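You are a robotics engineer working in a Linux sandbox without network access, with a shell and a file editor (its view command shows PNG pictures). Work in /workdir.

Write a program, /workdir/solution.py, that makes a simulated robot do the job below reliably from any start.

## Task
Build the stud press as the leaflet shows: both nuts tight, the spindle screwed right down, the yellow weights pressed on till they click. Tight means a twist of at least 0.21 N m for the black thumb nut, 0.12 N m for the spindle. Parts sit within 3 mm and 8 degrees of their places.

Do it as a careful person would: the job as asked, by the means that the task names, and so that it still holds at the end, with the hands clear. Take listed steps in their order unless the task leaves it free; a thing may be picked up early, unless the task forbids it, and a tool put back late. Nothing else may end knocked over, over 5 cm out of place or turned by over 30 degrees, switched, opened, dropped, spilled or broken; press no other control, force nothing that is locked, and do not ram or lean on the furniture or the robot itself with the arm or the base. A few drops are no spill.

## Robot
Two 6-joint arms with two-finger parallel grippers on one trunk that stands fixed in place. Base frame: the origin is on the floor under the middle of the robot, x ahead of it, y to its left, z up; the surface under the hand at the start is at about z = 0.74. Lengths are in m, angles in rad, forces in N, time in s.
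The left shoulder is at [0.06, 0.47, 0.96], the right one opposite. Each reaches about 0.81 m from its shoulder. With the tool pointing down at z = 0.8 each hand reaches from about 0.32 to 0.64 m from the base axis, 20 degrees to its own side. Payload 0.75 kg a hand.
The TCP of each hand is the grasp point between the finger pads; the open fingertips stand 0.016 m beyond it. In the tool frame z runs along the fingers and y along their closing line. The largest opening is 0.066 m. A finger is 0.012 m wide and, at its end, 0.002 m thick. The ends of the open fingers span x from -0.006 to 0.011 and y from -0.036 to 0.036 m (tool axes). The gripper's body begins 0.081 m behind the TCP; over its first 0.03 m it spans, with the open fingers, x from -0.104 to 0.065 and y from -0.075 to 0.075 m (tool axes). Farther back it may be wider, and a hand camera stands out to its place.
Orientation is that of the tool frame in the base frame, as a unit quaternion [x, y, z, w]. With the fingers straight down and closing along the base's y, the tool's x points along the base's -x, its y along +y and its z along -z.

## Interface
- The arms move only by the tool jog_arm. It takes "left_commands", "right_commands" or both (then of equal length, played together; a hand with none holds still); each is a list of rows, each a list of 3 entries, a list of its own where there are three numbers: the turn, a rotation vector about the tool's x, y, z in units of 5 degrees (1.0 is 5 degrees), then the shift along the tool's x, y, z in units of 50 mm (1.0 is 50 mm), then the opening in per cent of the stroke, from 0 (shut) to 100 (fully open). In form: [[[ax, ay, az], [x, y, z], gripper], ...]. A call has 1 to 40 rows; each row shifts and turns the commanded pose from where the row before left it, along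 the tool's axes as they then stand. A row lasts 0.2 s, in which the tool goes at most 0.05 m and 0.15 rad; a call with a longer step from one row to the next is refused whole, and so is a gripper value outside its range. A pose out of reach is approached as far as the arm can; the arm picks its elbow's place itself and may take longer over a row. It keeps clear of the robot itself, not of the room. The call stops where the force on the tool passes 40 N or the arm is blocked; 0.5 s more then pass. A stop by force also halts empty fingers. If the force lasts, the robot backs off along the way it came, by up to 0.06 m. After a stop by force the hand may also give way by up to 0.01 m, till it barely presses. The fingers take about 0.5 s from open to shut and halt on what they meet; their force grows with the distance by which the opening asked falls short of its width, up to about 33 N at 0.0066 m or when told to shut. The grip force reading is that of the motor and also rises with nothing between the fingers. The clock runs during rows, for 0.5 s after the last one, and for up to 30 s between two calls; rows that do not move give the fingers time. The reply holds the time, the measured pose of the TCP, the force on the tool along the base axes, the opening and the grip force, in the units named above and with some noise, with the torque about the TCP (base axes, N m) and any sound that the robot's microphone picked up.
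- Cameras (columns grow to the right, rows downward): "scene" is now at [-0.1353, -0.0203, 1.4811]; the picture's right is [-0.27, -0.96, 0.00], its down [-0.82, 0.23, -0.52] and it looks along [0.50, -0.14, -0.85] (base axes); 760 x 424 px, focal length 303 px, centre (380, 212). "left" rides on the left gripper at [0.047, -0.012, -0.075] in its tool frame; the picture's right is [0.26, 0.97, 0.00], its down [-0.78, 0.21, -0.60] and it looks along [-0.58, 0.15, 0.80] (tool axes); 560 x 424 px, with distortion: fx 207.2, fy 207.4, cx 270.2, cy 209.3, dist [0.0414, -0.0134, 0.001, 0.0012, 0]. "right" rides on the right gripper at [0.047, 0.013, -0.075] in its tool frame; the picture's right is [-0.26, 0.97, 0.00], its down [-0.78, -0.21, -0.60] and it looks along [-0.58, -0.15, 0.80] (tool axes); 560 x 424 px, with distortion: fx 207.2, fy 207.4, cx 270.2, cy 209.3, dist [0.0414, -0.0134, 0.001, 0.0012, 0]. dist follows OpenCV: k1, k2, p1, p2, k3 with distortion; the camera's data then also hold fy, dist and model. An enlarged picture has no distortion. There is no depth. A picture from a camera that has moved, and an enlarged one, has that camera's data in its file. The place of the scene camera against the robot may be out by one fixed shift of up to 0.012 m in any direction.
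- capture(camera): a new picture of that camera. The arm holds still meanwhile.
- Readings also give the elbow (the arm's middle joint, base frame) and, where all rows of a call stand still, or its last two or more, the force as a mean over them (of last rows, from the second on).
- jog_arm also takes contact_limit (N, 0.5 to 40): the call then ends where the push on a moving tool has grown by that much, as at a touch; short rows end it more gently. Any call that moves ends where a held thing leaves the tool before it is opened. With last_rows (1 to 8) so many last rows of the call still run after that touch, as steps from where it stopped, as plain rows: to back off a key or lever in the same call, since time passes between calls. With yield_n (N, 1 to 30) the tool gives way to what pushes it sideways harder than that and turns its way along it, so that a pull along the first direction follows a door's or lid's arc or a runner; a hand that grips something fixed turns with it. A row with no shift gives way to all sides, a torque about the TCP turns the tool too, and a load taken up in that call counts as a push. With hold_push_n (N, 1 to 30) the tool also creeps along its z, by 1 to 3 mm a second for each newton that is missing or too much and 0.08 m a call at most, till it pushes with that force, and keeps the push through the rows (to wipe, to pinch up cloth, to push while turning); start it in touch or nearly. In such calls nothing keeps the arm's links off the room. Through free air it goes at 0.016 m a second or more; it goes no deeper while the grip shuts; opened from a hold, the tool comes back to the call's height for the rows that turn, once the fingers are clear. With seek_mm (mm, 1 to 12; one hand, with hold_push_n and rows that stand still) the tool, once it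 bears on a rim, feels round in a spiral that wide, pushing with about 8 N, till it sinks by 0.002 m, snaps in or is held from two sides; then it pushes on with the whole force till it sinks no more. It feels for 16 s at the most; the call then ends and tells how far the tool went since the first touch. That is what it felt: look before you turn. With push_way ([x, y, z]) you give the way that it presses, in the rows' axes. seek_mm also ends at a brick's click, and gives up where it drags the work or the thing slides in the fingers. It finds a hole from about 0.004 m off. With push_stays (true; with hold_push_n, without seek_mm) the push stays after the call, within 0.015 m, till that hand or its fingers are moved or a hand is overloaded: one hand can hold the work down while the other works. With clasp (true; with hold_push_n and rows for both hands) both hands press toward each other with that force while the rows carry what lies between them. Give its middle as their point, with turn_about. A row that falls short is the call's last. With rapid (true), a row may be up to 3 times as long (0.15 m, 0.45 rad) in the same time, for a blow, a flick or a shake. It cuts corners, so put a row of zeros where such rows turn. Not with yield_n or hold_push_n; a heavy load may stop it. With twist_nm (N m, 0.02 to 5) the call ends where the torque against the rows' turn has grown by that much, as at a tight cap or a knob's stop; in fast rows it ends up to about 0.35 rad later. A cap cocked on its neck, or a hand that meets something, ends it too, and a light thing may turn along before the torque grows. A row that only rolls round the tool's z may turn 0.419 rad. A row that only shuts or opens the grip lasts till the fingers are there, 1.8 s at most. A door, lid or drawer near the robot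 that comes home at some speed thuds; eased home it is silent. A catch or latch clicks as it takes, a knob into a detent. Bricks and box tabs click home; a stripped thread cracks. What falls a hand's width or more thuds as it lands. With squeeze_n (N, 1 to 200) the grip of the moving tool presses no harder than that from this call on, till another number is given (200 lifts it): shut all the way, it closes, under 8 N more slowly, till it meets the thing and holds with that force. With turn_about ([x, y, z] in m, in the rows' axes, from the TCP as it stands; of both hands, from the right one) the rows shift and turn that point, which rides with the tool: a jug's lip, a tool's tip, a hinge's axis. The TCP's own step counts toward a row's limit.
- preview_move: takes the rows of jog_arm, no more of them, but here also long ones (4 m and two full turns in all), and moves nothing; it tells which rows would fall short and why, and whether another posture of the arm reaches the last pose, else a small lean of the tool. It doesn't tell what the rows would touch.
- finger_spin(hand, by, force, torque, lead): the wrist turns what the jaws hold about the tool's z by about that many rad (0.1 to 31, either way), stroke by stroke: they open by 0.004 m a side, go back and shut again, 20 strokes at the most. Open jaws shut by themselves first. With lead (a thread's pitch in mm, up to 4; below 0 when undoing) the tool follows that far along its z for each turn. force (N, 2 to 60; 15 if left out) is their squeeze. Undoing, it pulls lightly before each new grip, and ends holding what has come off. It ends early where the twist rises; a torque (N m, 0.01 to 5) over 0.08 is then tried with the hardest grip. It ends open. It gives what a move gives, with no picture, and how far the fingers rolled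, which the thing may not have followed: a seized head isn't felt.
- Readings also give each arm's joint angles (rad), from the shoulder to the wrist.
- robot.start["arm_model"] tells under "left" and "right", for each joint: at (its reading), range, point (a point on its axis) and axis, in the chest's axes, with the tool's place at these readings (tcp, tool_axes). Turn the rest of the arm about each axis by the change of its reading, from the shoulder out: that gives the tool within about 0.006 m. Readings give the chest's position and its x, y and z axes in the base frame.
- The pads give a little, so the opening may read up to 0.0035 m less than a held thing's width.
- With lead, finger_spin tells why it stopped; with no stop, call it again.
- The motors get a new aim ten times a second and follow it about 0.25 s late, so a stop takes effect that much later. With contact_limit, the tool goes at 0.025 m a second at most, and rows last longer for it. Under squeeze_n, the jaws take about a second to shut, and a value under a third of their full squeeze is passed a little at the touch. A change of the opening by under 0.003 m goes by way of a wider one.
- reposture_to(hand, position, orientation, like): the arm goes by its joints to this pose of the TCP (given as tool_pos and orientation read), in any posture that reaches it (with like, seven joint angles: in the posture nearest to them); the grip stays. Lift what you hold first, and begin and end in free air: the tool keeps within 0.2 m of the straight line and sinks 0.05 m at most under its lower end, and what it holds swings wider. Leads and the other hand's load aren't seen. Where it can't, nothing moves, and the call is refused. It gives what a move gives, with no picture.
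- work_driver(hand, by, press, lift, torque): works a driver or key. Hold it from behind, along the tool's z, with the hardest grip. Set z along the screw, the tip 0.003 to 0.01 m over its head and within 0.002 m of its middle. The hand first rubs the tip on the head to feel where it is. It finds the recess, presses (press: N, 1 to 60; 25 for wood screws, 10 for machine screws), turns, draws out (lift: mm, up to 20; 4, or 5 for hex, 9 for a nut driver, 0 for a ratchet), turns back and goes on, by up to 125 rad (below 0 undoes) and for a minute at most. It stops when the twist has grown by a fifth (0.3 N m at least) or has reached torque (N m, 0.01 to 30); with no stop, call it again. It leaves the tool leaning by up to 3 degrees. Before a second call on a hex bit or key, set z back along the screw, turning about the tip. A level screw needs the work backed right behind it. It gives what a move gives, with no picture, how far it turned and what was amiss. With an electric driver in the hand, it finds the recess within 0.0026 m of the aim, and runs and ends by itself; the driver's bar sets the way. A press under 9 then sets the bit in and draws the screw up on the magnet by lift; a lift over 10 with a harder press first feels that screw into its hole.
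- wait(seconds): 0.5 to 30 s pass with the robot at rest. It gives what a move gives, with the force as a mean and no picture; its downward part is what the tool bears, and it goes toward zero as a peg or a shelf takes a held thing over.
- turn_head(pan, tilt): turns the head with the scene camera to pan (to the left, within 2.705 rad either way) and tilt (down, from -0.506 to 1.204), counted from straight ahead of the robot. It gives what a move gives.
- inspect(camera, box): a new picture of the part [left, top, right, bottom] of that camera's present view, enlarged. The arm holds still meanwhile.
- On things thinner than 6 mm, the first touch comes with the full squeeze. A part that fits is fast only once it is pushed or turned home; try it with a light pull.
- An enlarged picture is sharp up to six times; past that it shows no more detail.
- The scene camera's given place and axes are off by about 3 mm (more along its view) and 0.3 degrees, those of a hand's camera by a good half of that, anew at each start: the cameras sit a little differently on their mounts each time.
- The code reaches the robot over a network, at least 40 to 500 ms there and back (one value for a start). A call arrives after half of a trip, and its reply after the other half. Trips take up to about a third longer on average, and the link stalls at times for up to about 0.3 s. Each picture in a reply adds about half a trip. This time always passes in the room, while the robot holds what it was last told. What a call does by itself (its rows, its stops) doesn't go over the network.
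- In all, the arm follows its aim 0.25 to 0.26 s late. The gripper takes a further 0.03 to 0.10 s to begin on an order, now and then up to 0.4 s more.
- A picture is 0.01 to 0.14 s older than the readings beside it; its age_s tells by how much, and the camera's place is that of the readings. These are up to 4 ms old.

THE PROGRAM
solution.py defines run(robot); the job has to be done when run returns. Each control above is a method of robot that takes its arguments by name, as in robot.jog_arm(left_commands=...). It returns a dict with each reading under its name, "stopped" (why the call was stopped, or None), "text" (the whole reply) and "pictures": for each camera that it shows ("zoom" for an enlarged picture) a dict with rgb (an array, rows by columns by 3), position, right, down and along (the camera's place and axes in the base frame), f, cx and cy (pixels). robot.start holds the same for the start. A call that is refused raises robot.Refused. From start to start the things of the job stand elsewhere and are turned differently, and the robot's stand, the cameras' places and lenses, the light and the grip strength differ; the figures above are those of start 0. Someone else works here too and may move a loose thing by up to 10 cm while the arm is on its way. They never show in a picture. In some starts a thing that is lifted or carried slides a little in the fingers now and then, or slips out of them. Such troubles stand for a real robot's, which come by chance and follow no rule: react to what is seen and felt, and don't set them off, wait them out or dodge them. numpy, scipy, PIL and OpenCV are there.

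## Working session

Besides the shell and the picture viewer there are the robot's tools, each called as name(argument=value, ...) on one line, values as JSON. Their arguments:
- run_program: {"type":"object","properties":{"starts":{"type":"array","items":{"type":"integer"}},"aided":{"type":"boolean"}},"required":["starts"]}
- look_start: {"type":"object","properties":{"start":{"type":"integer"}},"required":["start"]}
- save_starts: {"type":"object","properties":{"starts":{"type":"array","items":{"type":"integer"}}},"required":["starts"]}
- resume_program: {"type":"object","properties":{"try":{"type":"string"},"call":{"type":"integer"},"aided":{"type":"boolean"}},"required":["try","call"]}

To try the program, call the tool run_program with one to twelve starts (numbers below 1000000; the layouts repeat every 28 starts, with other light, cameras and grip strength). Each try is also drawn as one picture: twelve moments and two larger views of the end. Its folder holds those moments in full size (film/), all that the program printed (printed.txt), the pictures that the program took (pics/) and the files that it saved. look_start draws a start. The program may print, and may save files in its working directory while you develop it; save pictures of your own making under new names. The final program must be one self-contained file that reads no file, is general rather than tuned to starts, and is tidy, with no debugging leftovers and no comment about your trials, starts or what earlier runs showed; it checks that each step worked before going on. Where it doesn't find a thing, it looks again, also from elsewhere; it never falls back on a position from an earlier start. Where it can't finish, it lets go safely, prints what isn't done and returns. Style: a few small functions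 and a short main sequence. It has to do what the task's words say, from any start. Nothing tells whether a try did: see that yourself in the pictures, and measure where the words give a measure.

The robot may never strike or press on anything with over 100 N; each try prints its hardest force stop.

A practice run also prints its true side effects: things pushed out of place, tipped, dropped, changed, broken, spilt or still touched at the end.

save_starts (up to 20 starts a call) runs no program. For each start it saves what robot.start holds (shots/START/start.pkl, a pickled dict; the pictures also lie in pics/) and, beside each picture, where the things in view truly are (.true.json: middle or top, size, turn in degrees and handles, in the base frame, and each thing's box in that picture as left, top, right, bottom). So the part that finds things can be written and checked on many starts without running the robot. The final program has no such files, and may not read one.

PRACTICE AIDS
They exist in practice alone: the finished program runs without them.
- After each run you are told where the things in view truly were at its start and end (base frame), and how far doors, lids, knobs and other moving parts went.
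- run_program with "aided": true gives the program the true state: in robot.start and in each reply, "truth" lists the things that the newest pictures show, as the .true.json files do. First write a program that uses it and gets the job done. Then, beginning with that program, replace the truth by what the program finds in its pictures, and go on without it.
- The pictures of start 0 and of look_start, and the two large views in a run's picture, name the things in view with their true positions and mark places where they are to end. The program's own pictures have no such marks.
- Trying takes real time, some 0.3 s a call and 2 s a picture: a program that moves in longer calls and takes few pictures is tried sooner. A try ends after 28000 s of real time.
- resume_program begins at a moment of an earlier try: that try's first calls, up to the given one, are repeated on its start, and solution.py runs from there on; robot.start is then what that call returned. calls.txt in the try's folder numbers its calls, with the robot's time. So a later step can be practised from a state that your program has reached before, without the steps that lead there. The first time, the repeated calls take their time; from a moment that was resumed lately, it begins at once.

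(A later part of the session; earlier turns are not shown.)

```bash
cd /workdir; cat src/h_cell.py src/j_bed.py
```

```text
# ---------------------------------------------------------------- the robot at its bench

SEARCH_ORDER = ["bed", "block", 70 * MM, "cross bar", "ram plate", "rest", "spring", "weight", "fence", 36 * MM,
                "anvil", "nut", "bush", "washer", "spindle", "punch", 14 * MM]
SURE = 0.3


class Cell:
    """The arms, the bench, and all that is known to stand on it."""

    def __init__(self, robot):
        self.robot, self.arms = robot, [Arm(robot, "left"), Arm(robot, "right")]
        self.things, self.phantoms, self.fixtures = [], [], [Thing("obstacle", np.eye(4), PLINTH)]
        self.wide = self.scene = self.bench = self.table = None

    def all(self, kind):
        return [thing for thing in self.things if thing.kind == kind]

    def the(self, kind):
        if not self.all(kind):
            raise Trouble(f"no {kind} is to be seen")
        return self.all(kind)[0]

    def lacks(self, kind):
        return kind in SHAPES and len(self.all(kind)) < 1 + (kind in TWICE)

    def besides(self, *things):
        return [thing for thing in self.things if thing not in things]

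    def other(self, arm):
        return self.arms[arm is self.arms[0]]

    @property
    def bed(self):
        return self.the("bed")

    @property
    def built(self):
        return [thing for thing in self.things if thing.fitted]

    @property
    def loose(self):
        return [thing for thing in self.things if thing.kind in PINCHES and not thing.fitted]

    def relocate(self, thing, T):
        """Corrects a thing's pose; the bed takes all that is on it along."""
        change = T @ inverse(thing.T)
        for moved in [thing] + self.built * (thing.kind == "bed"):
            moved.T = change @ moved.T


def parking(arm):
    return pointing_down((0.24, arm.side * 0.47, 1.10))


def learn_bench(cell):
    """Maps the bench and calibrates cameras and arms against each other."""
    for arm in cell.arms:
        arm.move(parking(arm), stride=0.045)
    cell.robot.turn_head(pan=0, tilt=0.9)
    cell.wide = View(cell.robot.capture(camera="scene")["pictures"]["scene"])
    bench, shots = BenchMap(scene_picture(cell.robot, cell.wide)), []
    for arm in cell.arms:
        tones = []
        for T in calibration_poses(arm):
            arm.move(T, stride=0.045, still=2)
            view = arm.snap()
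            found = bench.locate(view, [45, 12, 5])
            if found:
                shots.append((arm, arm.q, *found))
                tones.append(view.bench_tone)
        arm.move(parking(arm), stride=0.045)
        if len(tones) < 3:
            raise Trouble(f"the {arm.name} hand's camera doesn't make out the bench")
        arm.bench_tone = np.median(tones, 0)
    calibrate(cell.arms, cell.wide, shots)
    cell.table = find_table(cell.wide)
    cell.fixtures.append(cell.table)


def recheck(cell, thing):
    """Corrects or forgets a thing that the scene picture no longer shows where it was."""
    others = cell.besides(thing, *cell.built * (thing.kind == "bed"))
    sure, T = judged(thing.kind, thing.T, [cell.scene], others, 5)
    if thing.kind == "bed" and cell.built:
        afresh, U = find("bed", [cell.scene], others, cell.table)
        if afresh > max(sure + 0.05, 0.22):
            sure, T = judged("bed", min(flips("bed", U), key=lambda V: norm(difference(V, thing.T))), [cell.scene], others, 5)
        if sure > 0.22 and norm(difference(T, thing.T)[:3]) > 2 * MM:
            cell.relocate(thing, T)
    elif sure < 0.25 and coverage(thing.kind, thing.T, cell.scene, others)[1] > 0.4:
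        cell.things.remove(thing)
    elif thing.doubted:
        cell.things.remove(thing)
        cell.phantoms += [thing] * (thing.kind != "bed")


def look_round(cell, kind, known):
    """Seeks with the hands' cameras a part that the scene camera doesn't show."""
    for x, arm, y in itertools.product((0.52, 0.33), cell.arms, (0.36, 0.16, 0.54)):
        T = arm.drawn_in(pointing_down((x, arm.side * y, BENCH + 0.15), tilt=(0, 0.15)))
        if strain(cell, arm, T, STROKE, EZ * MM) > 5:
            continue
        travel(cell, arm, T)
        view = arm.look(cell.bench)
        sure, T = find(kind, [view], known, cell.table)
        if sure > 0.5 * SURE:
            close = arm.zoom(view, carry(T, SHAPES[kind].middle), SHAPES[kind].radius + 0.02)
            sure, T = judged(kind, T, [view, close], known, 6)
        if sure > SURE:
            return T
    return None


def seek(cell, kind):
    known = cell.things + [thing for thing in cell.phantoms if thing.kind == kind]
    sure, T = find(kind, [cell.scene], known, cell.table)
    if sure > SURE:
        return T
    return look_round(cell, kind, known) if kind in PINCHES else None


def survey(cell):
    """Checks what is known against a new scene picture, and seeks the parts that are missing."""
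    for arm in cell.arms:
        park(cell, arm)
    cell.scene = scene_picture(cell.robot, cell.wide)
    cell.bench = BenchMap(cell.scene)
    cell.things = cell.besides(*cell.all("obstacle"))
    for thing in cell.besides(*cell.built):
        recheck(cell, thing)
    for kind in SEARCH_ORDER:
        if kind not in SHAPES:
            cell.things += find_clutter(cell.scene, cell.things, cell.table, kind)
        while cell.lacks(kind):
            T = seek(cell, kind)
            if T is None:
                break
            cell.things.append(Thing(kind, T))


# ---------------------------------------------------------------- moving among things

CRAMPED = 30


def gaps(cell, arm, q, gap, ignore=(), loaded=False):
    """For each thing, how near the arm comes to it."""
    bodies = arm.bodies(q, gap)[:2 + loaded]
    return np.array([min(clearance(shape, T, thing.shape, thing.T) for shape, T in bodies)
                     for thing in cell.besides(*ignore) + cell.fixtures])


def route(arm, end, height):
    """Joint readings for going up to a height, across, and down to the readings end."""
    legs, q = [], arm.q
    for foot in (arm.q, end):
        T = arm.tool_at(foot)
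        T = arm.drawn_in(raised(T, height - T[2, 3])) if height > T[2, 3] + 1e-4 else T
        top = arm.joints_for(T, foot, True)
        legs.append(None if top is None else arm.line(T, q, 0.035, top))
        if legs[-1] is None:
            return None
        q = top
    legs.append(arm.line(arm.tool_at(end), q, 0.025, end))
    return legs if legs[-1] else None


def fly(cell, arm, goal):
    """Takes the tool to the pose goal on the lowest clear route."""
    end, found, lowest = arm.posture(goal), None, max(arm.tool[2, 3], goal[2, 3])
    for height in [] if end is None else np.r_[lowest, np.arange(lowest + 0.025, BENCH + 0.33, 0.025)]:
        found = route(arm, end, height) or found
        if found and all(gaps(cell, arm, q, max(arm.opening, arm.gap), loaded=True).min() > 16 * MM for q in found[1][-2::-1]):
            break
    if not found:
        raise Trouble(f"the {arm.name} arm finds no way there")
    up, across, down = found
    if not arm.follow(up + up[-1:] * (len(up) > 1) + across + across[-1:] * (len(down) > 1) + down, still=1):
        raise Trouble(f"the {arm.name} arm was {arm.reply['stopped']}")


def parked(arm):
    return norm(difference(parking(arm), arm.tool)) < 0.1


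def park(cell, arm):
    if not parked(arm):
        fly(cell, arm, parking(arm))


def travel(cell, arm, goal):
    park(cell, cell.other(arm))
    fly(cell, arm, goal)


def strain(cell, arm, T, gap, way, ignore=(), limit=np.inf):
    """How awkward it is to hold the tool at T and to draw it back by the shift way; infinite if it can't be done."""
    back = pose(T[:3, 3] + way, T[:3, :3])
    cost = (max(arm.stretch(T), arm.stretch(back), 0.94) - 0.94) ** 2 / 0.03 ** 2 + 0.2 * (1 + T[0, 0])
    q = arm.posture(T) if T[2, 2] < -0.55 and cost < limit else None
    if q is None or arm.joints_for(back, q) is None:
        return np.inf
    cost += (q[5] / 3.5) ** 4 + (max(abs(q[5]) - 2.7, 0) / 0.15) ** 2 + (max(0.7 - q[4], 0) / 0.3) ** 2
    for part in (0, 0.5, 1):
        between = arm.joints_for(pose(T[:3, 3] + way * part, T[:3, :3]), q, True)
        room = np.zeros(1) if between is None else gaps(cell, arm, between, gap, ignore)
        cost += np.sum(np.maximum(11 * MM - room, 0) ** 2) / (6 * MM) ** 2 / (1 + 3 * part) + CRAMPED * (room.min() < 2.5 * MM)
        if room.min() < -1 * MM or cost > limit:
            return np.inf
    return cost


def easiest(options, cost_of, limit=np.inf):
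    """The least cost under the limit, and its option; cost_of is told the cost to beat."""
    found = np.inf, None
    for option in options:
        cost = cost_of(option, limit)
        if cost < limit:
            found, limit = (cost, option), cost - 0.05
    return found


# ---------------------------------------------------------------- drawing the bed within reach

def towed(posts, lead, goals):
    """Where both posts end when one is drawn straight to each goal and the other trails it."""
    length, pull = 2 * POST * MM, goals - posts[lead]
    way, start = np.arctan2(pull[:, 1], pull[:, 0]), np.arctan2(*(posts[lead] - posts[1 - lead])[1::-1])
    end = way + 2 * np.arctan(np.tan(wrapped(start - way) / 2) * np.exp(-np.linalg.norm(pull, axis=1) / length))
    trailing = goals - length * np.column_stack([np.cos(end), np.sin(end), 0 * end])
    return np.stack([goals, trailing][::1 - 2 * lead], 1)


def bed_at(posts):
    return upright(*posts.mean(0), np.arctan2(*(posts[1] - posts[0])[1::-1]))


def posts_of(T):
    return carry(T, np.outer(SIDES, EX * POST * MM))


def misplacement(cell, posts):
    """By how much beds with these posts are out of the arms' reach, over the bench's edge or too near to things."""
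    middle, along = posts.mean(-2), unit(posts[:, 1] - posts[:, 0])
    low, high = SHAPES["bed"].low, SHAPES["bed"].high
    rim = np.stack([middle + along * x + np.cross(EZ, along) * y
                    for x in np.linspace(low[0], high[0], 5) for y in np.linspace(low[1], high[1], 3)], 1)
    left, right = (reach_of(arm, np.concatenate([posts, middle[:, None]], 1)).T for arm in cell.arms)
    excess = [*(np.minimum(left, right)[:2] - 0.545), left[2] - 0.548, *(0.3 * (right - [[0.585], [0.585], [0.55]])),
              -0.006 - inset(cell.table, rim).min(1), 0.215 - rim[..., 0].min(1)]
    for thing in cell.all("block") + cell.all("rest"):
        excess.append(0.03 - thing.shape.distances(carry(inverse(thing.T), rim.reshape(-1, 3))).reshape(rim.shape[:2]).min(1))
    return np.logaddexp(0, np.array(excess) / (2 * MM)).sum(0) * 2 * MM


def tow_effort(posts, lead, goals):
    pull = goals - posts[lead]
    return 3 * MM + 0.02 * np.linalg.norm(pull, axis=1) + 0.15 * np.maximum(pull @ unit(posts[1 - lead] - posts[lead]), 0)


def prospect(cell, posts):
    """The misplacement that is left with these posts, or after one more short tow."""
    pulls = np.mgrid[-0.07:0.071:0.01, -0.09:0.091:0.01, 0:1].reshape(3, -1).T
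    return min(misplacement(cell, posts[None])[0],
               *[(misplacement(cell, towed(posts, lead, posts[lead] + pulls)) + tow_effort(posts, lead, posts[lead] + pulls)).min()
                 for lead in (0, 1)])


def tows(cell):
    """The tows worth trying, best first: the cost, the post that leads, and the bed's poses along the way."""
    posts, found = posts_of(cell.bed.T), []
    goals = np.mgrid[0.22:0.46:0.008, -0.17:0.17:0.008, BENCH:1].reshape(3, -1).T
    for lead in (0, 1):
        efforts = tow_effort(posts, lead, goals)
        for k in peaks(1 - misplacement(cell, towed(posts, lead, goals)) - efforts, goals, 0.02, 20):
            track = towed(posts, lead, np.linspace(posts[lead] + 1e-6, goals[k], 8))
            found.append((efforts[k] + prospect(cell, track[-1]), lead, [bed_at(pair) for pair in track]))
    return sorted(found, key=lambda item: item[0])


def tow_grip(cell, lead, track, ignore):
    """The arm and its poses at the start and the end of a tow, with the fingers closing along the pull."""
    bed, start = cell.bed, cell.bed.T
    points = [posts_of(T)[lead] for T in track]
    way = np.arctan2(*(points[-1] - points[0])[1::-1])

    def poses(option):
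        _, height, angle, side = option
        return [upright(*point[:2], BENCH + height, way + side * np.pi / 2) @ pointing_down((0, 0, 0), tilt=(0, angle))
                @ inverse(PINCH) for point in points]

    def cost_of(option, limit):
        cost = (option[2] / (40 * DEG)) ** 2 + option[1] / 0.05
        for k in (0, 7, 2, 4):
            bed.T, T = track[k], poses(option)[k]
            if cost < limit:
                cost += strain(cell, option[0], T, 0.05, EZ * (0.175 - option[1]), ignore, limit - cost)
        bed.T = start
        return cost

    _, found = easiest(itertools.product(cell.arms, (0.085, 0.06), np.array([0, 15, -15, 30, -30, 42, -42, 52, -52]) * DEG, SIDES), cost_of)
    return found and (found[0], poses(found)[0], poses(found)[-1], 0.175 - found[1])


def tow(cell, arm, start, end, rise):
    """Grips a post and draws it until the tool is at end."""
    arm.opening, grip = 0.05, inverse(cell.bed.T) @ start
    travel(cell, arm, raised(start, rise))
    expect(cell, arm, cell.bed, spreads(3, 0, 0, 2))
    arm.move(cell.bed.T @ grip, stride=0.015, still=1)
    arm.settle(cell.bed.T @ grip, 1.5, 3, 2, 3)
    arm.grip(0)
    arm.stand(2)
    aim = end
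    for _ in range(5):
        if norm(difference(end, arm.tool)[:2]) < 3 * MM or arm.gap < 8 * MM:
            break
        if not arm.move(arm.drawn_in(aim), stride=0.007, still=2, free=False):
            break
        aim = pose(aim[:3, 3] + np.clip(end[:3, 3] - arm.tool[:3, 3], -0.012, 0.012) * (1, 1, 0), aim[:3, :3])
    arm.follow([arm.q], free=False)
    arm.grip(0.05)
    arm.move(arm.drawn_in(raised(arm.tool, rise)), stride=0.015)
    cell.bed.doubted = True


def best_tow(cell):
    """The best tow that a hand can make, if one helps: its grip, the beds along its way, and the parts in that way."""
    now = misplacement(cell, posts_of(cell.bed.T)[None])[0]
    for cost, lead, track in tows(cell):
        if now < 6 * MM or cost > now - 2 * MM:
            return None
        swept = [Thing("bed", T) for T in track]
        blocking = [thing for thing in cell.besides(cell.bed)
                    if min(clearance(thing.shape, thing.T, bed.shape, bed.T) for bed in swept[1:]) < 0.015]
        grip = all(thing.kind in PINCHES for thing in blocking) and tow_grip(cell, lead, track, blocking)
        if grip:
            return grip, swept, blocking
    return None


def draw_bed_near(cell):
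    """Tows the bed by its posts to where both hands can work on it, after clearing its way."""
    for _ in range(14):
        found = best_tow(cell)
        if not found:
            return
        grip, swept, blocking = found
        if blocking:
            shift(cell, blocking, keep_out=swept)
        else:
            tow(cell, *grip)
            survey(cell)
    raise Trouble("the bed doesn't come within reach")
```

```bash
cd /workdir; cat src/i_grip.py src/m_main.py
```

```text
# ---------------------------------------------------------------- picking up and setting down

PINCH = pose(np.array([3.5, 0, TIP - 3]) * MM)
PINCHES = {  # where the fingers may pinch each part: its width and the height (mm), and what else Hold takes
    "anvil": [(24, 18)], "spring": [(26, 34)], "bush": [(20, 11)], "ram plate": [(37.7, 6.5)], "punch": [(22, 39)],
    "cross bar": [(31.8, 7.5)], "washer": [(22, 3.2)], "nut": [(27.6, 7.5)], "weight": [(29.8, 9.5)],
    "fence": [(18, 8, x, (0, 0, 0), skew) for x in (0, 28, -28) for skew in (0, 20, -20, 40, -40)],
    "spindle": [(21.5, 63), *[(12, height, 0, (0, 0, 90)) for height in (38, 31, 24)],
                *[(7.5, 67.2, a * 26, (b * 90, 0, 0)) for a in SIDES for b in SIDES]]}
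HOVER = 0.05
BACK = pose(-EZ * HOVER)


class Hold:
    """A way to hold a part; grip is the tool's pose in the part's axes.

    The hand is leant by angle and turned by turn (degrees). With a skew it comes in askew, and
    the part swings into line as the fingers close.
    """

    def __init__(self, kind, angle, width, height, x=0, turn=(0, 0, 0), skew=0):
        self.angle, self.awkward = angle, abs(skew) / 10 + abs(x) / 10
        self.width, self.opening = width * MM, (width + 13 + abs(skew) * 0.9) * MM
        on_axis = pose(EX * PINCH[0, 3] * (kind in THREADED and not angle))
        spot = pose((x * MM, 0, height * MM), rot(np.array(turn) * DEG))
        self.grip, self.entry = (spot @ pointing_down((0, 0, 0), yaw) @ turned(EY, angle) @ inverse(PINCH) @ on_axis
                                 for yaw in (0, skew * DEG))


@lru_cache(maxsize=None)
def holds(kind):
    """The holds that keep the hand clear of the part itself, the straightest first."""
    found = [Hold(kind, angle, *pinch) for angle in sorted(np.arange(-16, 17) * 7.5 * DEG, key=abs) for pinch in PINCHES[kind]]
    return [hold for hold in found
            if clearance(hand_shape(round(hold.opening / MM)), hold.entry, SHAPES[kind], np.eye(4)) > 2.5 * MM]


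def turns(kind, T, free=False):
    """T, and T turned about the part's axis in the ways that make no difference."""
    return [T @ turned(EZ, angle) for angle in np.arange(0, 360, 15 if free or kind in ROUND else 180) * DEG]


def approach(cell, arm, thing, hold, limit=np.inf, ignore=()):
    """The cost of taking the thing so, and the tool's pose for it."""
    def cost_of(T, limit):
        penalty = hold.awkward + (np.arccos(np.clip(-T[2, 2], -1, 1)) / (25 * DEG)) ** 2 + (T[2, 1] / 0.4) ** 2
        return penalty + strain(cell, arm, T, hold.opening, -HOVER * T[:3, 2], [thing, *ignore], limit - penalty)

    poses = [T @ hold.entry for T in turns(thing.kind, thing.T)]
    return easiest([T for T in poses if abs(T[2, 1]) < 0.5], cost_of, limit)


def measure(cell, arm, thing, spread):
    """Looks at a thing with the hand's camera and corrects its pose; says whether it is there."""
    view, others = arm.look(cell.bench), cell.besides(thing)
    close = arm.zoom(view, thing.middle, thing.shape.radius + abs(spread[:3]).max())
    T, quality = refit(thing.shape, thing.T, [view, close], spread, [(other.shape, other.T) for other in others])
    share, free = coverage(thing.kind, T, view, others)
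    if quality < 0.28 or share < 0.3 * free - 0.05:
        return False
    cell.relocate(thing, T)
    return True


def expect(cell, arm, thing, spread):
    thing.doubted = not measure(cell, arm, thing, spread)
    if thing.doubted:
        raise Trouble(f"the {thing.kind} isn't where it was")


def pick(cell, arm, thing, hold):
    """Comes over a thing, looks again on the way down, grips it and lifts it."""
    arm.opening = hold.opening
    for _ in range(3):
        T = approach(cell, arm, thing, hold)[1]
        if T is None:
            raise Trouble(f"the {thing.kind} can't be taken as planned")
        grip = inverse(thing.T) @ T
        travel(cell, arm, T @ BACK)
        expect(cell, arm, thing, slack(thing.kind, thing.T, 5))
        if norm(difference(thing.T @ grip @ BACK, arm.tool)[:3]) < 8 * MM:
            break
    arm.move(thing.T @ grip, stride=0.015, still=1)
    expect(cell, arm, thing, slack(thing.kind, thing.T, 1.5))
    arm.settle(thing.T @ grip, 0.8, 1 if thing.kind == "washer" else 1.5, 1.3)
    arm.grip(0)
    arm.stand(2)
    if not -4.5 * MM < arm.gap - hold.width < 2 * MM:
        raise Trouble(f"the fingers missed the {thing.kind}")
    thing.T = thing.T @ grip @ inverse(hold.grip)
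    measure(cell, arm, thing, spreads(1.5 + hold.awkward, 0.4, 1.5, 3 * (thing.kind not in ROUND)))
    cell.things.remove(thing)
    arm.load, arm.load_pose, arm.hold = thing, inverse(arm.tool) @ thing.T, hold
    arm.move(arm.drawn_in(raised(arm.tool, 0.045)), stride=0.012)


def holding(arm):
    if arm.load and arm.gap < arm.hold.width - 6 * MM:
        arm.load = None
    return arm.load


def check_load(cell, arm):
    """Looks at the held part and corrects its pose in the fingers; gives the picture."""
    thing = holding(arm)
    if not thing:
        raise Trouble("the part slipped out of the fingers")
    view, T = arm.look(cell.bench), carried(arm)
    views = [view, arm.zoom(view, carry(T, thing.shape.middle), thing.shape.radius)]
    axes, lever = arm.tool[:3, :3].T, T[:3, 3] - carry(arm.tool, PINCH[:3, 3])
    spread = np.column_stack([np.r_[axis * size * MM, 0, 0, 0] for axis, size in zip(axes, (2, 0.3, 2))]
                             + [np.r_[np.cross(axis, lever), axis] * size * DEG for axis, size in zip(axes, (0.7, 4, 0.7))])
    arm.load_pose = inverse(arm.tool) @ refit(thing.shape, T, views, spread)[0]
    return view


def tool_for(arm, T):
    """The tool's pose that puts its load at T."""
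    return T @ inverse(arm.load_pose)


def carried(arm):
    return arm.tool @ arm.load_pose


def draw_back(arm, opening):
    arm.grip(opening)
    arm.stand(1)
    arm.move(arm.drawn_in(arm.tool @ BACK), stride=0.012)


def release(cell, arm):
    thing = arm.load
    thing.T, arm.load = carried(arm), None
    cell.things.append(thing)
    draw_back(arm, arm.gap + 9 * MM)
    return thing


def leave(cell, arm, grip, width, place, rise, ignore, limit):
    """The cost of bringing a part down to a place from rise above it, and of drawing back from it."""
    T, gap = place @ grip, width + 8 * MM
    cost = strain(cell, arm, T, gap, EZ * rise, ignore, limit)
    return cost if T[2, 2] < -0.99 or cost >= limit else max(cost, strain(cell, arm, T, gap, -HOVER * T[:3, 2], ignore, limit))


def reach_of(arm, points):
    return np.linalg.norm((points - arm.points[1])[..., :2], axis=-1)


def ways_to_lie(arm):
    """The poses on z = 0 in which the load may be left: upright, or on its side with the fingers level."""
    kind, side = arm.load.kind, unit(arm.load_pose[0, :3] * (1, 1, 0))
    rolls = (0, 180) if kind == "spindle" else np.arctan2(*side[:2]) / DEG + np.array([0, 180])
    return [resting(kind)] * (kind != "spindle") + [resting(kind, 90, roll) for roll in rolls if kind not in FLAT]


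def set_down(cell, arm, takers=(), keep_out=()):
    """Leaves the load on a free spot, from which one of the takers (arm, hold, cost) can take it."""
    check_load(cell, arm)
    thing, grip = arm.load, inverse(arm.load_pose)
    spots = np.mgrid[0.26:0.62:0.02, -0.5:0.5:0.02, BENCH:1].reshape(3, -1).T
    spots = spots[inset(cell.table, spots) > 0.045]
    for other in cell.things + list(keep_out):
        spots = spots[other.shape.distances(carry(inverse(other.T), spots + EZ * 4 * MM)) > 0.035]
    costs = (np.linalg.norm(spots - carried(arm)[:3, 3], axis=1) / 0.4
             + sum(((reach_of(user, spots) - 0.4) / 0.15) ** 2 for user in {arm, *[taker[0] for taker in takers[:1]]}))

    def cost_of(option, limit):
        cost, place = option
        cost += 3 * (lean(place) > 1) + (np.arccos(np.clip(-(place @ grip)[2, 2], -1, 1)) / (35 * DEG)) ** 2
        if (cost >= limit or inset(cell.table, carry(place, thing.shape.corners)).min() < 0.015
                or min(clearance(thing.shape, place, other.shape, other.T) for other in cell.things + list(keep_out)) < 0.02):
            return np.inf
        cost += leave(cell, arm, grip, arm.hold.width, place, HOVER, (), limit - cost)
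        if takers and cost < limit:
            there = Thing(thing.kind, place)
            cost += easiest(takers, lambda taker, most: taker[2] + approach(cell, taker[0], there, taker[1], most - taker[2])[0], limit - cost)[0]
        return cost

    place = easiest([(costs[k], upright(*spots[k], yaw) @ rest) for k in peaks(20 - costs, spots, 0.025, 80)
                     for rest in ways_to_lie(arm) for yaw in np.arange(0, 360, 30) * DEG], cost_of)[1]
    if not place:
        raise Trouble(f"there is no free spot for the {thing.kind}")
    place = place[1]
    travel(cell, arm, tool_for(arm, raised(place, 0.03)))
    check_load(cell, arm)
    arm.move(tool_for(arm, raised(place, 0.005)), stride=0.01, still=1)
    arm.settle(tool_for(arm, raised(place, 0.003)), 3, 1.5, 1, 3)
    arm.move(raised(arm.tool, place[2, 3] - carried(arm)[2, 3] - 1 * MM), still=1, free=False)
    release(cell, arm)
    thing.T = pose(np.r_[thing.T[:2, 3], place[2, 3]], place[:3, :3])
    expect(cell, arm, thing, slack(thing.kind, thing.T, 4))


def lying_on(cell, things):
    """The loose parts that rest on any of these things."""
    return [other for other in cell.loose if any(
        thing.kind in FLAT and other.middle[2] > thing.middle[2] + 8 * MM
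        and clearance(other.shape, other.T, thing.shape, thing.T) < 2 * MM for thing in things)]


def handiest(cell, things, ignore=()):
    """The least cost of taking one of these parts, and the arm, the part and the hold for it."""
    options = [(arm, thing, hold) for thing in things for hold in holds(thing.kind) for arm in cell.arms]
    return easiest(options, lambda option, limit: approach(cell, *option, limit, ignore)[0])


def in_the_way(cell, things):
    """The loose parts that keep a hand from taking one of these, and the room that the hand needs."""
    found = handiest(cell, things, cell.loose)[1]
    if not found:
        raise Trouble(f"neither hand can take the {things[0].kind}")
    T, hand = approach(cell, *found, ignore=cell.loose)[1], hand_shape(round(found[2].opening / MM))
    room = [Thing("obstacle", U, hand) for U in (T, T @ BACK)]
    return [other for other in cell.loose if other is not found[1]
            and min(clearance(hand, part.T, other.shape, other.T) for part in room) < 8 * MM], room


def shift(cell, things, takers=(), keep_out=()):
    """Moves the handiest of these parts to a better spot on the bench, or first a part that is in its way."""
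    if lying_on(cell, things):
        things, takers = lying_on(cell, things), ()
    cost, found = handiest(cell, things)
    if cost > CRAMPED:
        blocking, room = in_the_way(cell, things)
        other = handiest(cell, blocking)[1]
        if other:
            found, takers, keep_out = other, (), [*keep_out, *room]
    if not found:
        raise Trouble(f"neither hand can take the {things[0].kind}")
    pick(cell, *found)
    set_down(cell, found[0], takers, keep_out)


# ---------------------------------------------------------------- the job

def free_hand(cell, arm):
    """Sets down what the hand holds, or else opens it and draws it back."""
    arm.stand()
    if holding(arm):
        set_down(cell, arm)
    elif not parked(arm):
        draw_back(arm, min(max(arm.opening, arm.gap + 12 * MM, 0.03), STROKE))


def let_go(cell, arm):
    """Lowers a load for which no spot was found until it touches something, and lets it go."""
    if holding(arm):
        bottom = carry(carried(arm), arm.load.shape.corners)[:, 2].min()
        arm.move(raised(arm.tool, BENCH - bottom), free=False, contact_limit=8)
        release(cell, arm)


def clear_hands(cell):
    """Leaves both hands empty and clear of the work."""
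    for action, arm in itertools.product((free_hand, let_go, park), cell.arms):
        try:
            action(cell, arm)
        except Exception as trouble:
            print(f"The {arm.name} hand is in trouble: {trouble}")


def persist(cell, action, *arguments):
    """Does an action; where it goes wrong, clears the hands, looks at the bench anew and tries again."""
    for attempt in range(7):
        try:
            if attempt:
                clear_hands(cell)
            if attempt and cell.table:
                survey(cell)
            action(cell, *arguments)
            return True
        except Exception as trouble:
            print(f"That didn't work: {trouble}")
    return False


def do_step(cell, step):
    if not cell.built:
        draw_bed_near(cell)
    if not step.part(cell):
        put_on(cell, step)
    if step.kind in THREADED:
        screw_down(cell, step.part(cell))


def run(robot):
    cell, steps = Cell(robot), list(STEPS)
    if persist(cell, learn_bench) and persist(cell, survey):
        while steps and persist(cell, do_step, steps[0]):
            steps.pop(0)
    clear_hands(cell)
    print("Not done: " + ", ".join(step.kind for step in steps) if steps else "The press is built.")
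```

```bash
cd /workdir; cat src/k_fit.py src/l_screw.py
```

```text
# ---------------------------------------------------------------- fitting the parts

class Step:
    """A part's seat on its base and, over that seat (mm), the rims to pass, its thread's start and its free drop."""

    def __init__(self, kind, base, seat, gates, thread=0, drop=0):
        self.kind, self.base, self.seat = kind, base, pose(np.array(seat) * MM)
        self.gates, self.thread, self.drop = np.array(gates) * MM, thread * MM, drop * MM

    def place(self, cell):
        return cell.the(self.base).T @ self.seat

    def part(self, cell):
        return next((thing for thing in cell.built if thing.fitted is self), None)


def on_posts(kind, height, gates, **more):
    return [Step(kind, "bed", (side * POST, 0, height), gates, **more) for side in SIDES]


STEPS = [Step("anvil", "bed", (0, 0, 10.5), [11]),
         Step("fence", "bed", (0, PIN_ROW, DECK), [12], drop=3),
         *on_posts("spring", DECK, [132.5, 99.5], drop=28),
         *on_posts("bush", 66.5, [87.5, 54.5], drop=3),
         Step("ram plate", "bed", (0, 0, 71), [83, 50, 12.5], drop=5),
         Step("punch", "ram plate", (0, 0, -18), [30], drop=12),
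         Step("cross bar", "bed", (0, 0, SHOULDER), [33]),
         *on_posts("washer", 135, [19], drop=3),
         *on_posts("nut", 139.5, [14.5], thread=7.7),
         Step("spindle", "cross bar", (0, 0, -16), [32], thread=28),
         *[Step("weight", "spindle", (side * ARM_PIN, 0, 71), [11.5]) for side in SIDES]]
ABOVE = 0.012


def leaving(cell, arm, thing, grip, width, step, limit=np.inf):
    """The cost of fitting a part that is held so, and how it is then turned and how far it drops."""
    place = step.place(cell)

    def cost_of(option, limit):
        turn, drop = option
        penalty = drop / 0.012 + 6 * (step.kind == "spindle" and abs(turn[1, 0]) > 0.1)
        height = step.thread + drop
        return penalty + leave(cell, arm, grip, width, raised(place @ turn, height), step.gates[0] + ABOVE - height, [thing], limit - penalty)

    drops = np.linspace(0, step.drop, 1 + min(4, int(step.drop / (2 * MM))))
    ways = sorted(turns(step.kind, np.eye(4), step.kind == "spindle"), key=lambda turn: abs(turn[1, 0]) > 0.1)
    return easiest([(turn, drop) for drop in drops for turn in ways], cost_of, limit)


def takers(cell, step, thing):
    """The arms and holds that can fit the step's part, with the cost of that, the easiest first."""
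    found = [(arm, hold, leaving(cell, arm, thing, hold.grip, hold.width, step)[0])
             for hold in holds(step.kind) if abs(hold.angle) < 55 * DEG and not hold.awkward for arm in cell.arms]
    return sorted([taker for taker in found if taker[2] < np.inf], key=lambda taker: taker[2])


def fetch(cell, step):
    """Gets the step's part into a hand that can fit it, by way of other spots on the bench if need be."""
    for _ in range(6):
        loose = [thing for thing in cell.all(step.kind) if not thing.fitted]
        loose = [thing for thing in loose if norm(difference(thing.T, step.place(cell))[:2]) < 8 * MM] or loose
        if not loose:
            raise Trouble(f"no {step.kind} is to be seen")
        able = takers(cell, step, loose[0])
        if not able:
            raise Trouble(f"neither hand can bring the {step.kind} to its place")
        found = easiest([(arm, thing, hold, cost) for arm, hold, cost in able for thing in loose],
                        lambda option, limit: option[3] + approach(cell, *option[:3], limit - option[3])[0], able[0][2] + 12)[1]
        if found and not lying_on(cell, [found[1]]):
            pick(cell, *found[:3])
            return found[0]
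        shift(cell, loose, able)
    raise Trouble(f"the {step.kind} can't be brought into a good grip")


def sight(cell, arm, step):
    """Looks at the load and at what it goes onto, and corrects the poses of both."""
    view = check_load(cell, arm)
    close = arm.zoom(view, step.place(cell)[:3, 3] + EZ * step.gates[0], 0.02)
    base = cell.the(step.base)
    for thing, spread in [(cell.bed, spreads(2.5, 0, 0, 1.5))] + [(base, spreads(0.7, 0, 0, 1))] * (base is not cell.bed):
        hiding = [(other.shape, other.T) for other in cell.besides(thing)] + [(arm.load.shape, carried(arm))]
        T, quality = refit(thing.shape, thing.T, [view, close], spread, hiding)
        if quality > 0.28:
            cell.relocate(thing, T)
        elif thing is cell.bed:
            thing.doubted = True
            raise Trouble("the bed isn't where it was")


def height_over(arm, place):
    return carried(arm)[2, 3] - place[2, 3]


def peck(arm, place, gate):
    """Lines the load up just over a rim and lowers it lightly; says whether it went past."""
    if abs(height_over(arm, place) - gate) > 8 * MM:
        arm.move(tool_for(arm, raised(place, gate + 4 * MM)), stride=0.008, still=1)
    arm.settle(tool_for(arm, raised(place, gate + 2 * MM)), 0.5, 1.2, 1)
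    for depth in (1.5, 4, 6.5):
        arm.nudge(tool_for(arm, raised(place, gate - depth * MM)), spreads(0.8, 1, 2, 2).diagonal(), free=False)
        if height_over(arm, place) < gate - 2.8 * MM:
            return True
    return False


def pass_gate(cell, arm, step, turn, gate):
    for attempt in range(8):
        place = step.place(cell) @ turn
        aside = pose(ring(0.7 * MM * (attempt > 1), 6)[attempt * 5 % 6])
        if height_over(arm, place) < gate - 2.8 * MM or peck(arm, aside @ place, gate):
            return
        arm.move(tool_for(arm, raised(place, gate + 5 * MM)), free=False)
        sight(cell, arm, step)
    raise Trouble(f"the {step.kind} doesn't go on")


def come_over(cell, arm, step):
    """Brings the load over its place; gives its turn there and the height at which it is to be let go."""
    for _ in range(3):
        held = arm.load_pose
        found = leaving(cell, arm, arm.load, inverse(held), arm.hold.width, step)[1]
        if not found:
            raise Trouble(f"the {step.kind} sits badly in the fingers")
        travel(cell, arm, tool_for(arm, raised(step.place(cell) @ found[0], step.gates[0] + ABOVE)))
        sight(cell, arm, step)
        if (abs(difference(arm.load_pose, held)) < spreads(5, 5, 5, 5).diagonal()).all():
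            break
    return found[0], step.thread + found[1]


def push_home(arm, step, place, height):
    """Lowers the load to a height over its place, pushing as need be; a weight must be heard to snap on."""
    arm.move(tool_for(arm, raised(place, height - 3 * MM * (height <= step.thread))), stride=0.008, still=2, free=False)
    for force in (3, 6, 10, None):
        if arm.snapped if step.kind == "weight" else height_over(arm, place) < height + 2.2 * MM:
            return
        if not (force and holding(arm)):
            raise Trouble(f"the {step.kind} doesn't go home")
        arm.push(force)


def put_on(cell, step):
    """Fetches the step's part, lowers it onto its seat or thread, lets go and checks that it is there."""
    arm = fetch(cell, step)
    turn, height = come_over(cell, arm, step)
    arm.snapped = False
    for gate in step.gates:
        pass_gate(cell, arm, step, turn, gate)
    place = raised(step.place(cell) @ turn, step.thread)
    push_home(arm, step, step.place(cell) @ turn, height)
    thing = release(cell, arm)
    thing.T = place
    expect(cell, arm, thing, spreads(0.8, 3, 1.5, 2 * (thing.kind not in ROUND)))
    if thing.T[2, 3] > place[2, 3] + 3 * MM or norm(difference(thing.T, place)[:2]) > 3 * MM:
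        raise Trouble(f"the {step.kind} doesn't sit right")
    thing.T, thing.fitted = upright(*thing.T[:2, 3], place[2, 3], heading(thing.T)), step


# ---------------------------------------------------------------- screwing down

ROLL, LIFT = 2.9, 0.02
TWISTS = {"nut": (0.3, 0.3, 0.3, 0.27, 0.27, 0.27, 0.25, 0.25), "spindle": (0.17,) * 5}


def stroke_start(arm, thing):
    """The readings at which the hand grips a threaded part from above with the most roll ahead of it."""
    postures = [arm.posture(T @ holds(thing.kind)[0].grip) for T in turns(thing.kind, thing.T)]
    found = min((q for q in postures if q is not None and arm.wound(q) > -ROLL), key=arm.wound, default=None)
    if found is None:
        raise Trouble(f"the {arm.name} hand can't turn the {thing.kind}")
    return found


def height_of(cell, arm, thing):
    """Measures a threaded part; gives its height over its seat."""
    if not measure(cell, arm, thing, spreads(1, 3, 0, 8 * (thing.kind not in ROUND))):
        if thing.T[2, 3] > thing.fitted.place(cell)[2, 3] + thing.fitted.thread - 2 * MM:
            thing.fitted, thing.doubted = None, True
        raise Trouble(f"the {thing.kind} isn't where it was")
    return thing.T[2, 3] - thing.fitted.place(cell)[2, 3]


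def stroke(arm, thing, most, rate, twist, **options):
    """From just above, grips a threaded part, turns it on and lets go; says whether that twist was reached."""
    hold, start = holds(thing.kind)[0], stroke_start(arm, thing)
    arm.roll(arm.wound(start) - arm.wound())
    arm.settle(raised(arm.tool_at(start), LIFT - 2 * MM), 2.5, 5, 3, 2)
    arm.move(arm.tool_at(start), stride=0.008)
    arm.settle(arm.tool_at(start), 1, 1.8, 1.5, 4)
    arm.grip(0)
    arm.stand(1)
    if abs(arm.gap - hold.width) > 4 * MM:
        raise Trouble(f"the fingers missed the {thing.kind}")
    before = arm.tool
    arm.roll(min(most, ROLL - arm.wound()), rate, twist_nm=twist, **options)
    reached = "torque" in (arm.reply["stopped"] or "")
    thing.T = raised(thing.T, arm.tool[2, 3] - before[2, 3]) @ turned(EZ, heading(arm.tool) - heading(before))
    arm.grip(hold.opening)
    arm.move(arm.drawn_in(raised(arm.tool, LIFT)), stride=0.01)
    return reached


def run_down(cell, arm, thing):
    """Turns a threaded part in long strokes until it meets its seat."""
    height = height_of(cell, arm, thing)
    for _ in range(16):
        push = {"hold_push_n": 3} if height > thing.fitted.thread - 1.5 * MM else {}
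        met = stroke(arm, thing, 2 * ROLL if thing.kind in ROUND else np.pi, 0.3, 0.1, **push)
        height = height_of(cell, arm, thing)
        if met and height < 3 * MM:
            return
    raise Trouble(f"the {thing.kind} doesn't screw down")


def tighten(cell, arm, thing):
    """Short, slow strokes until the twist has been felt twice."""
    felt = 0
    for twist in TWISTS[thing.kind]:
        felt += stroke(arm, thing, 0.45, 0.05, twist)
        height_of(cell, arm, thing)
        if felt == 2:
            return
    raise Trouble(f"the {thing.kind} doesn't get tight")


def line_up(cell, arm, spindle):
    """Tightens the spindle a little more if that brings its handle into line with the cross bar."""
    for _ in range(2):
        short = wrapped(heading(spindle.T) - heading(cell.bed.T), np.pi)
        if 3 * DEG < short < 25 * DEG:
            stroke(arm, spindle, short + 0.08, 0.05, 0.33)
            height_of(cell, arm, spindle)


def screw_down(cell, thing):
    hold = holds(thing.kind)[0]
    arm = min(cell.arms, key=lambda arm: arm.stretch(raised(thing.T @ hold.grip, LIFT)))
    arm.opening = hold.opening
    travel(cell, arm, raised(arm.tool_at(stroke_start(arm, thing)), LIFT))
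    run_down(cell, arm, thing)
    tighten(cell, arm, thing)
    if thing.kind == "spindle":
        line_up(cell, arm, thing)
    thing.T = upright(*thing.fitted.place(cell)[:3, 3], heading(thing.T))
```

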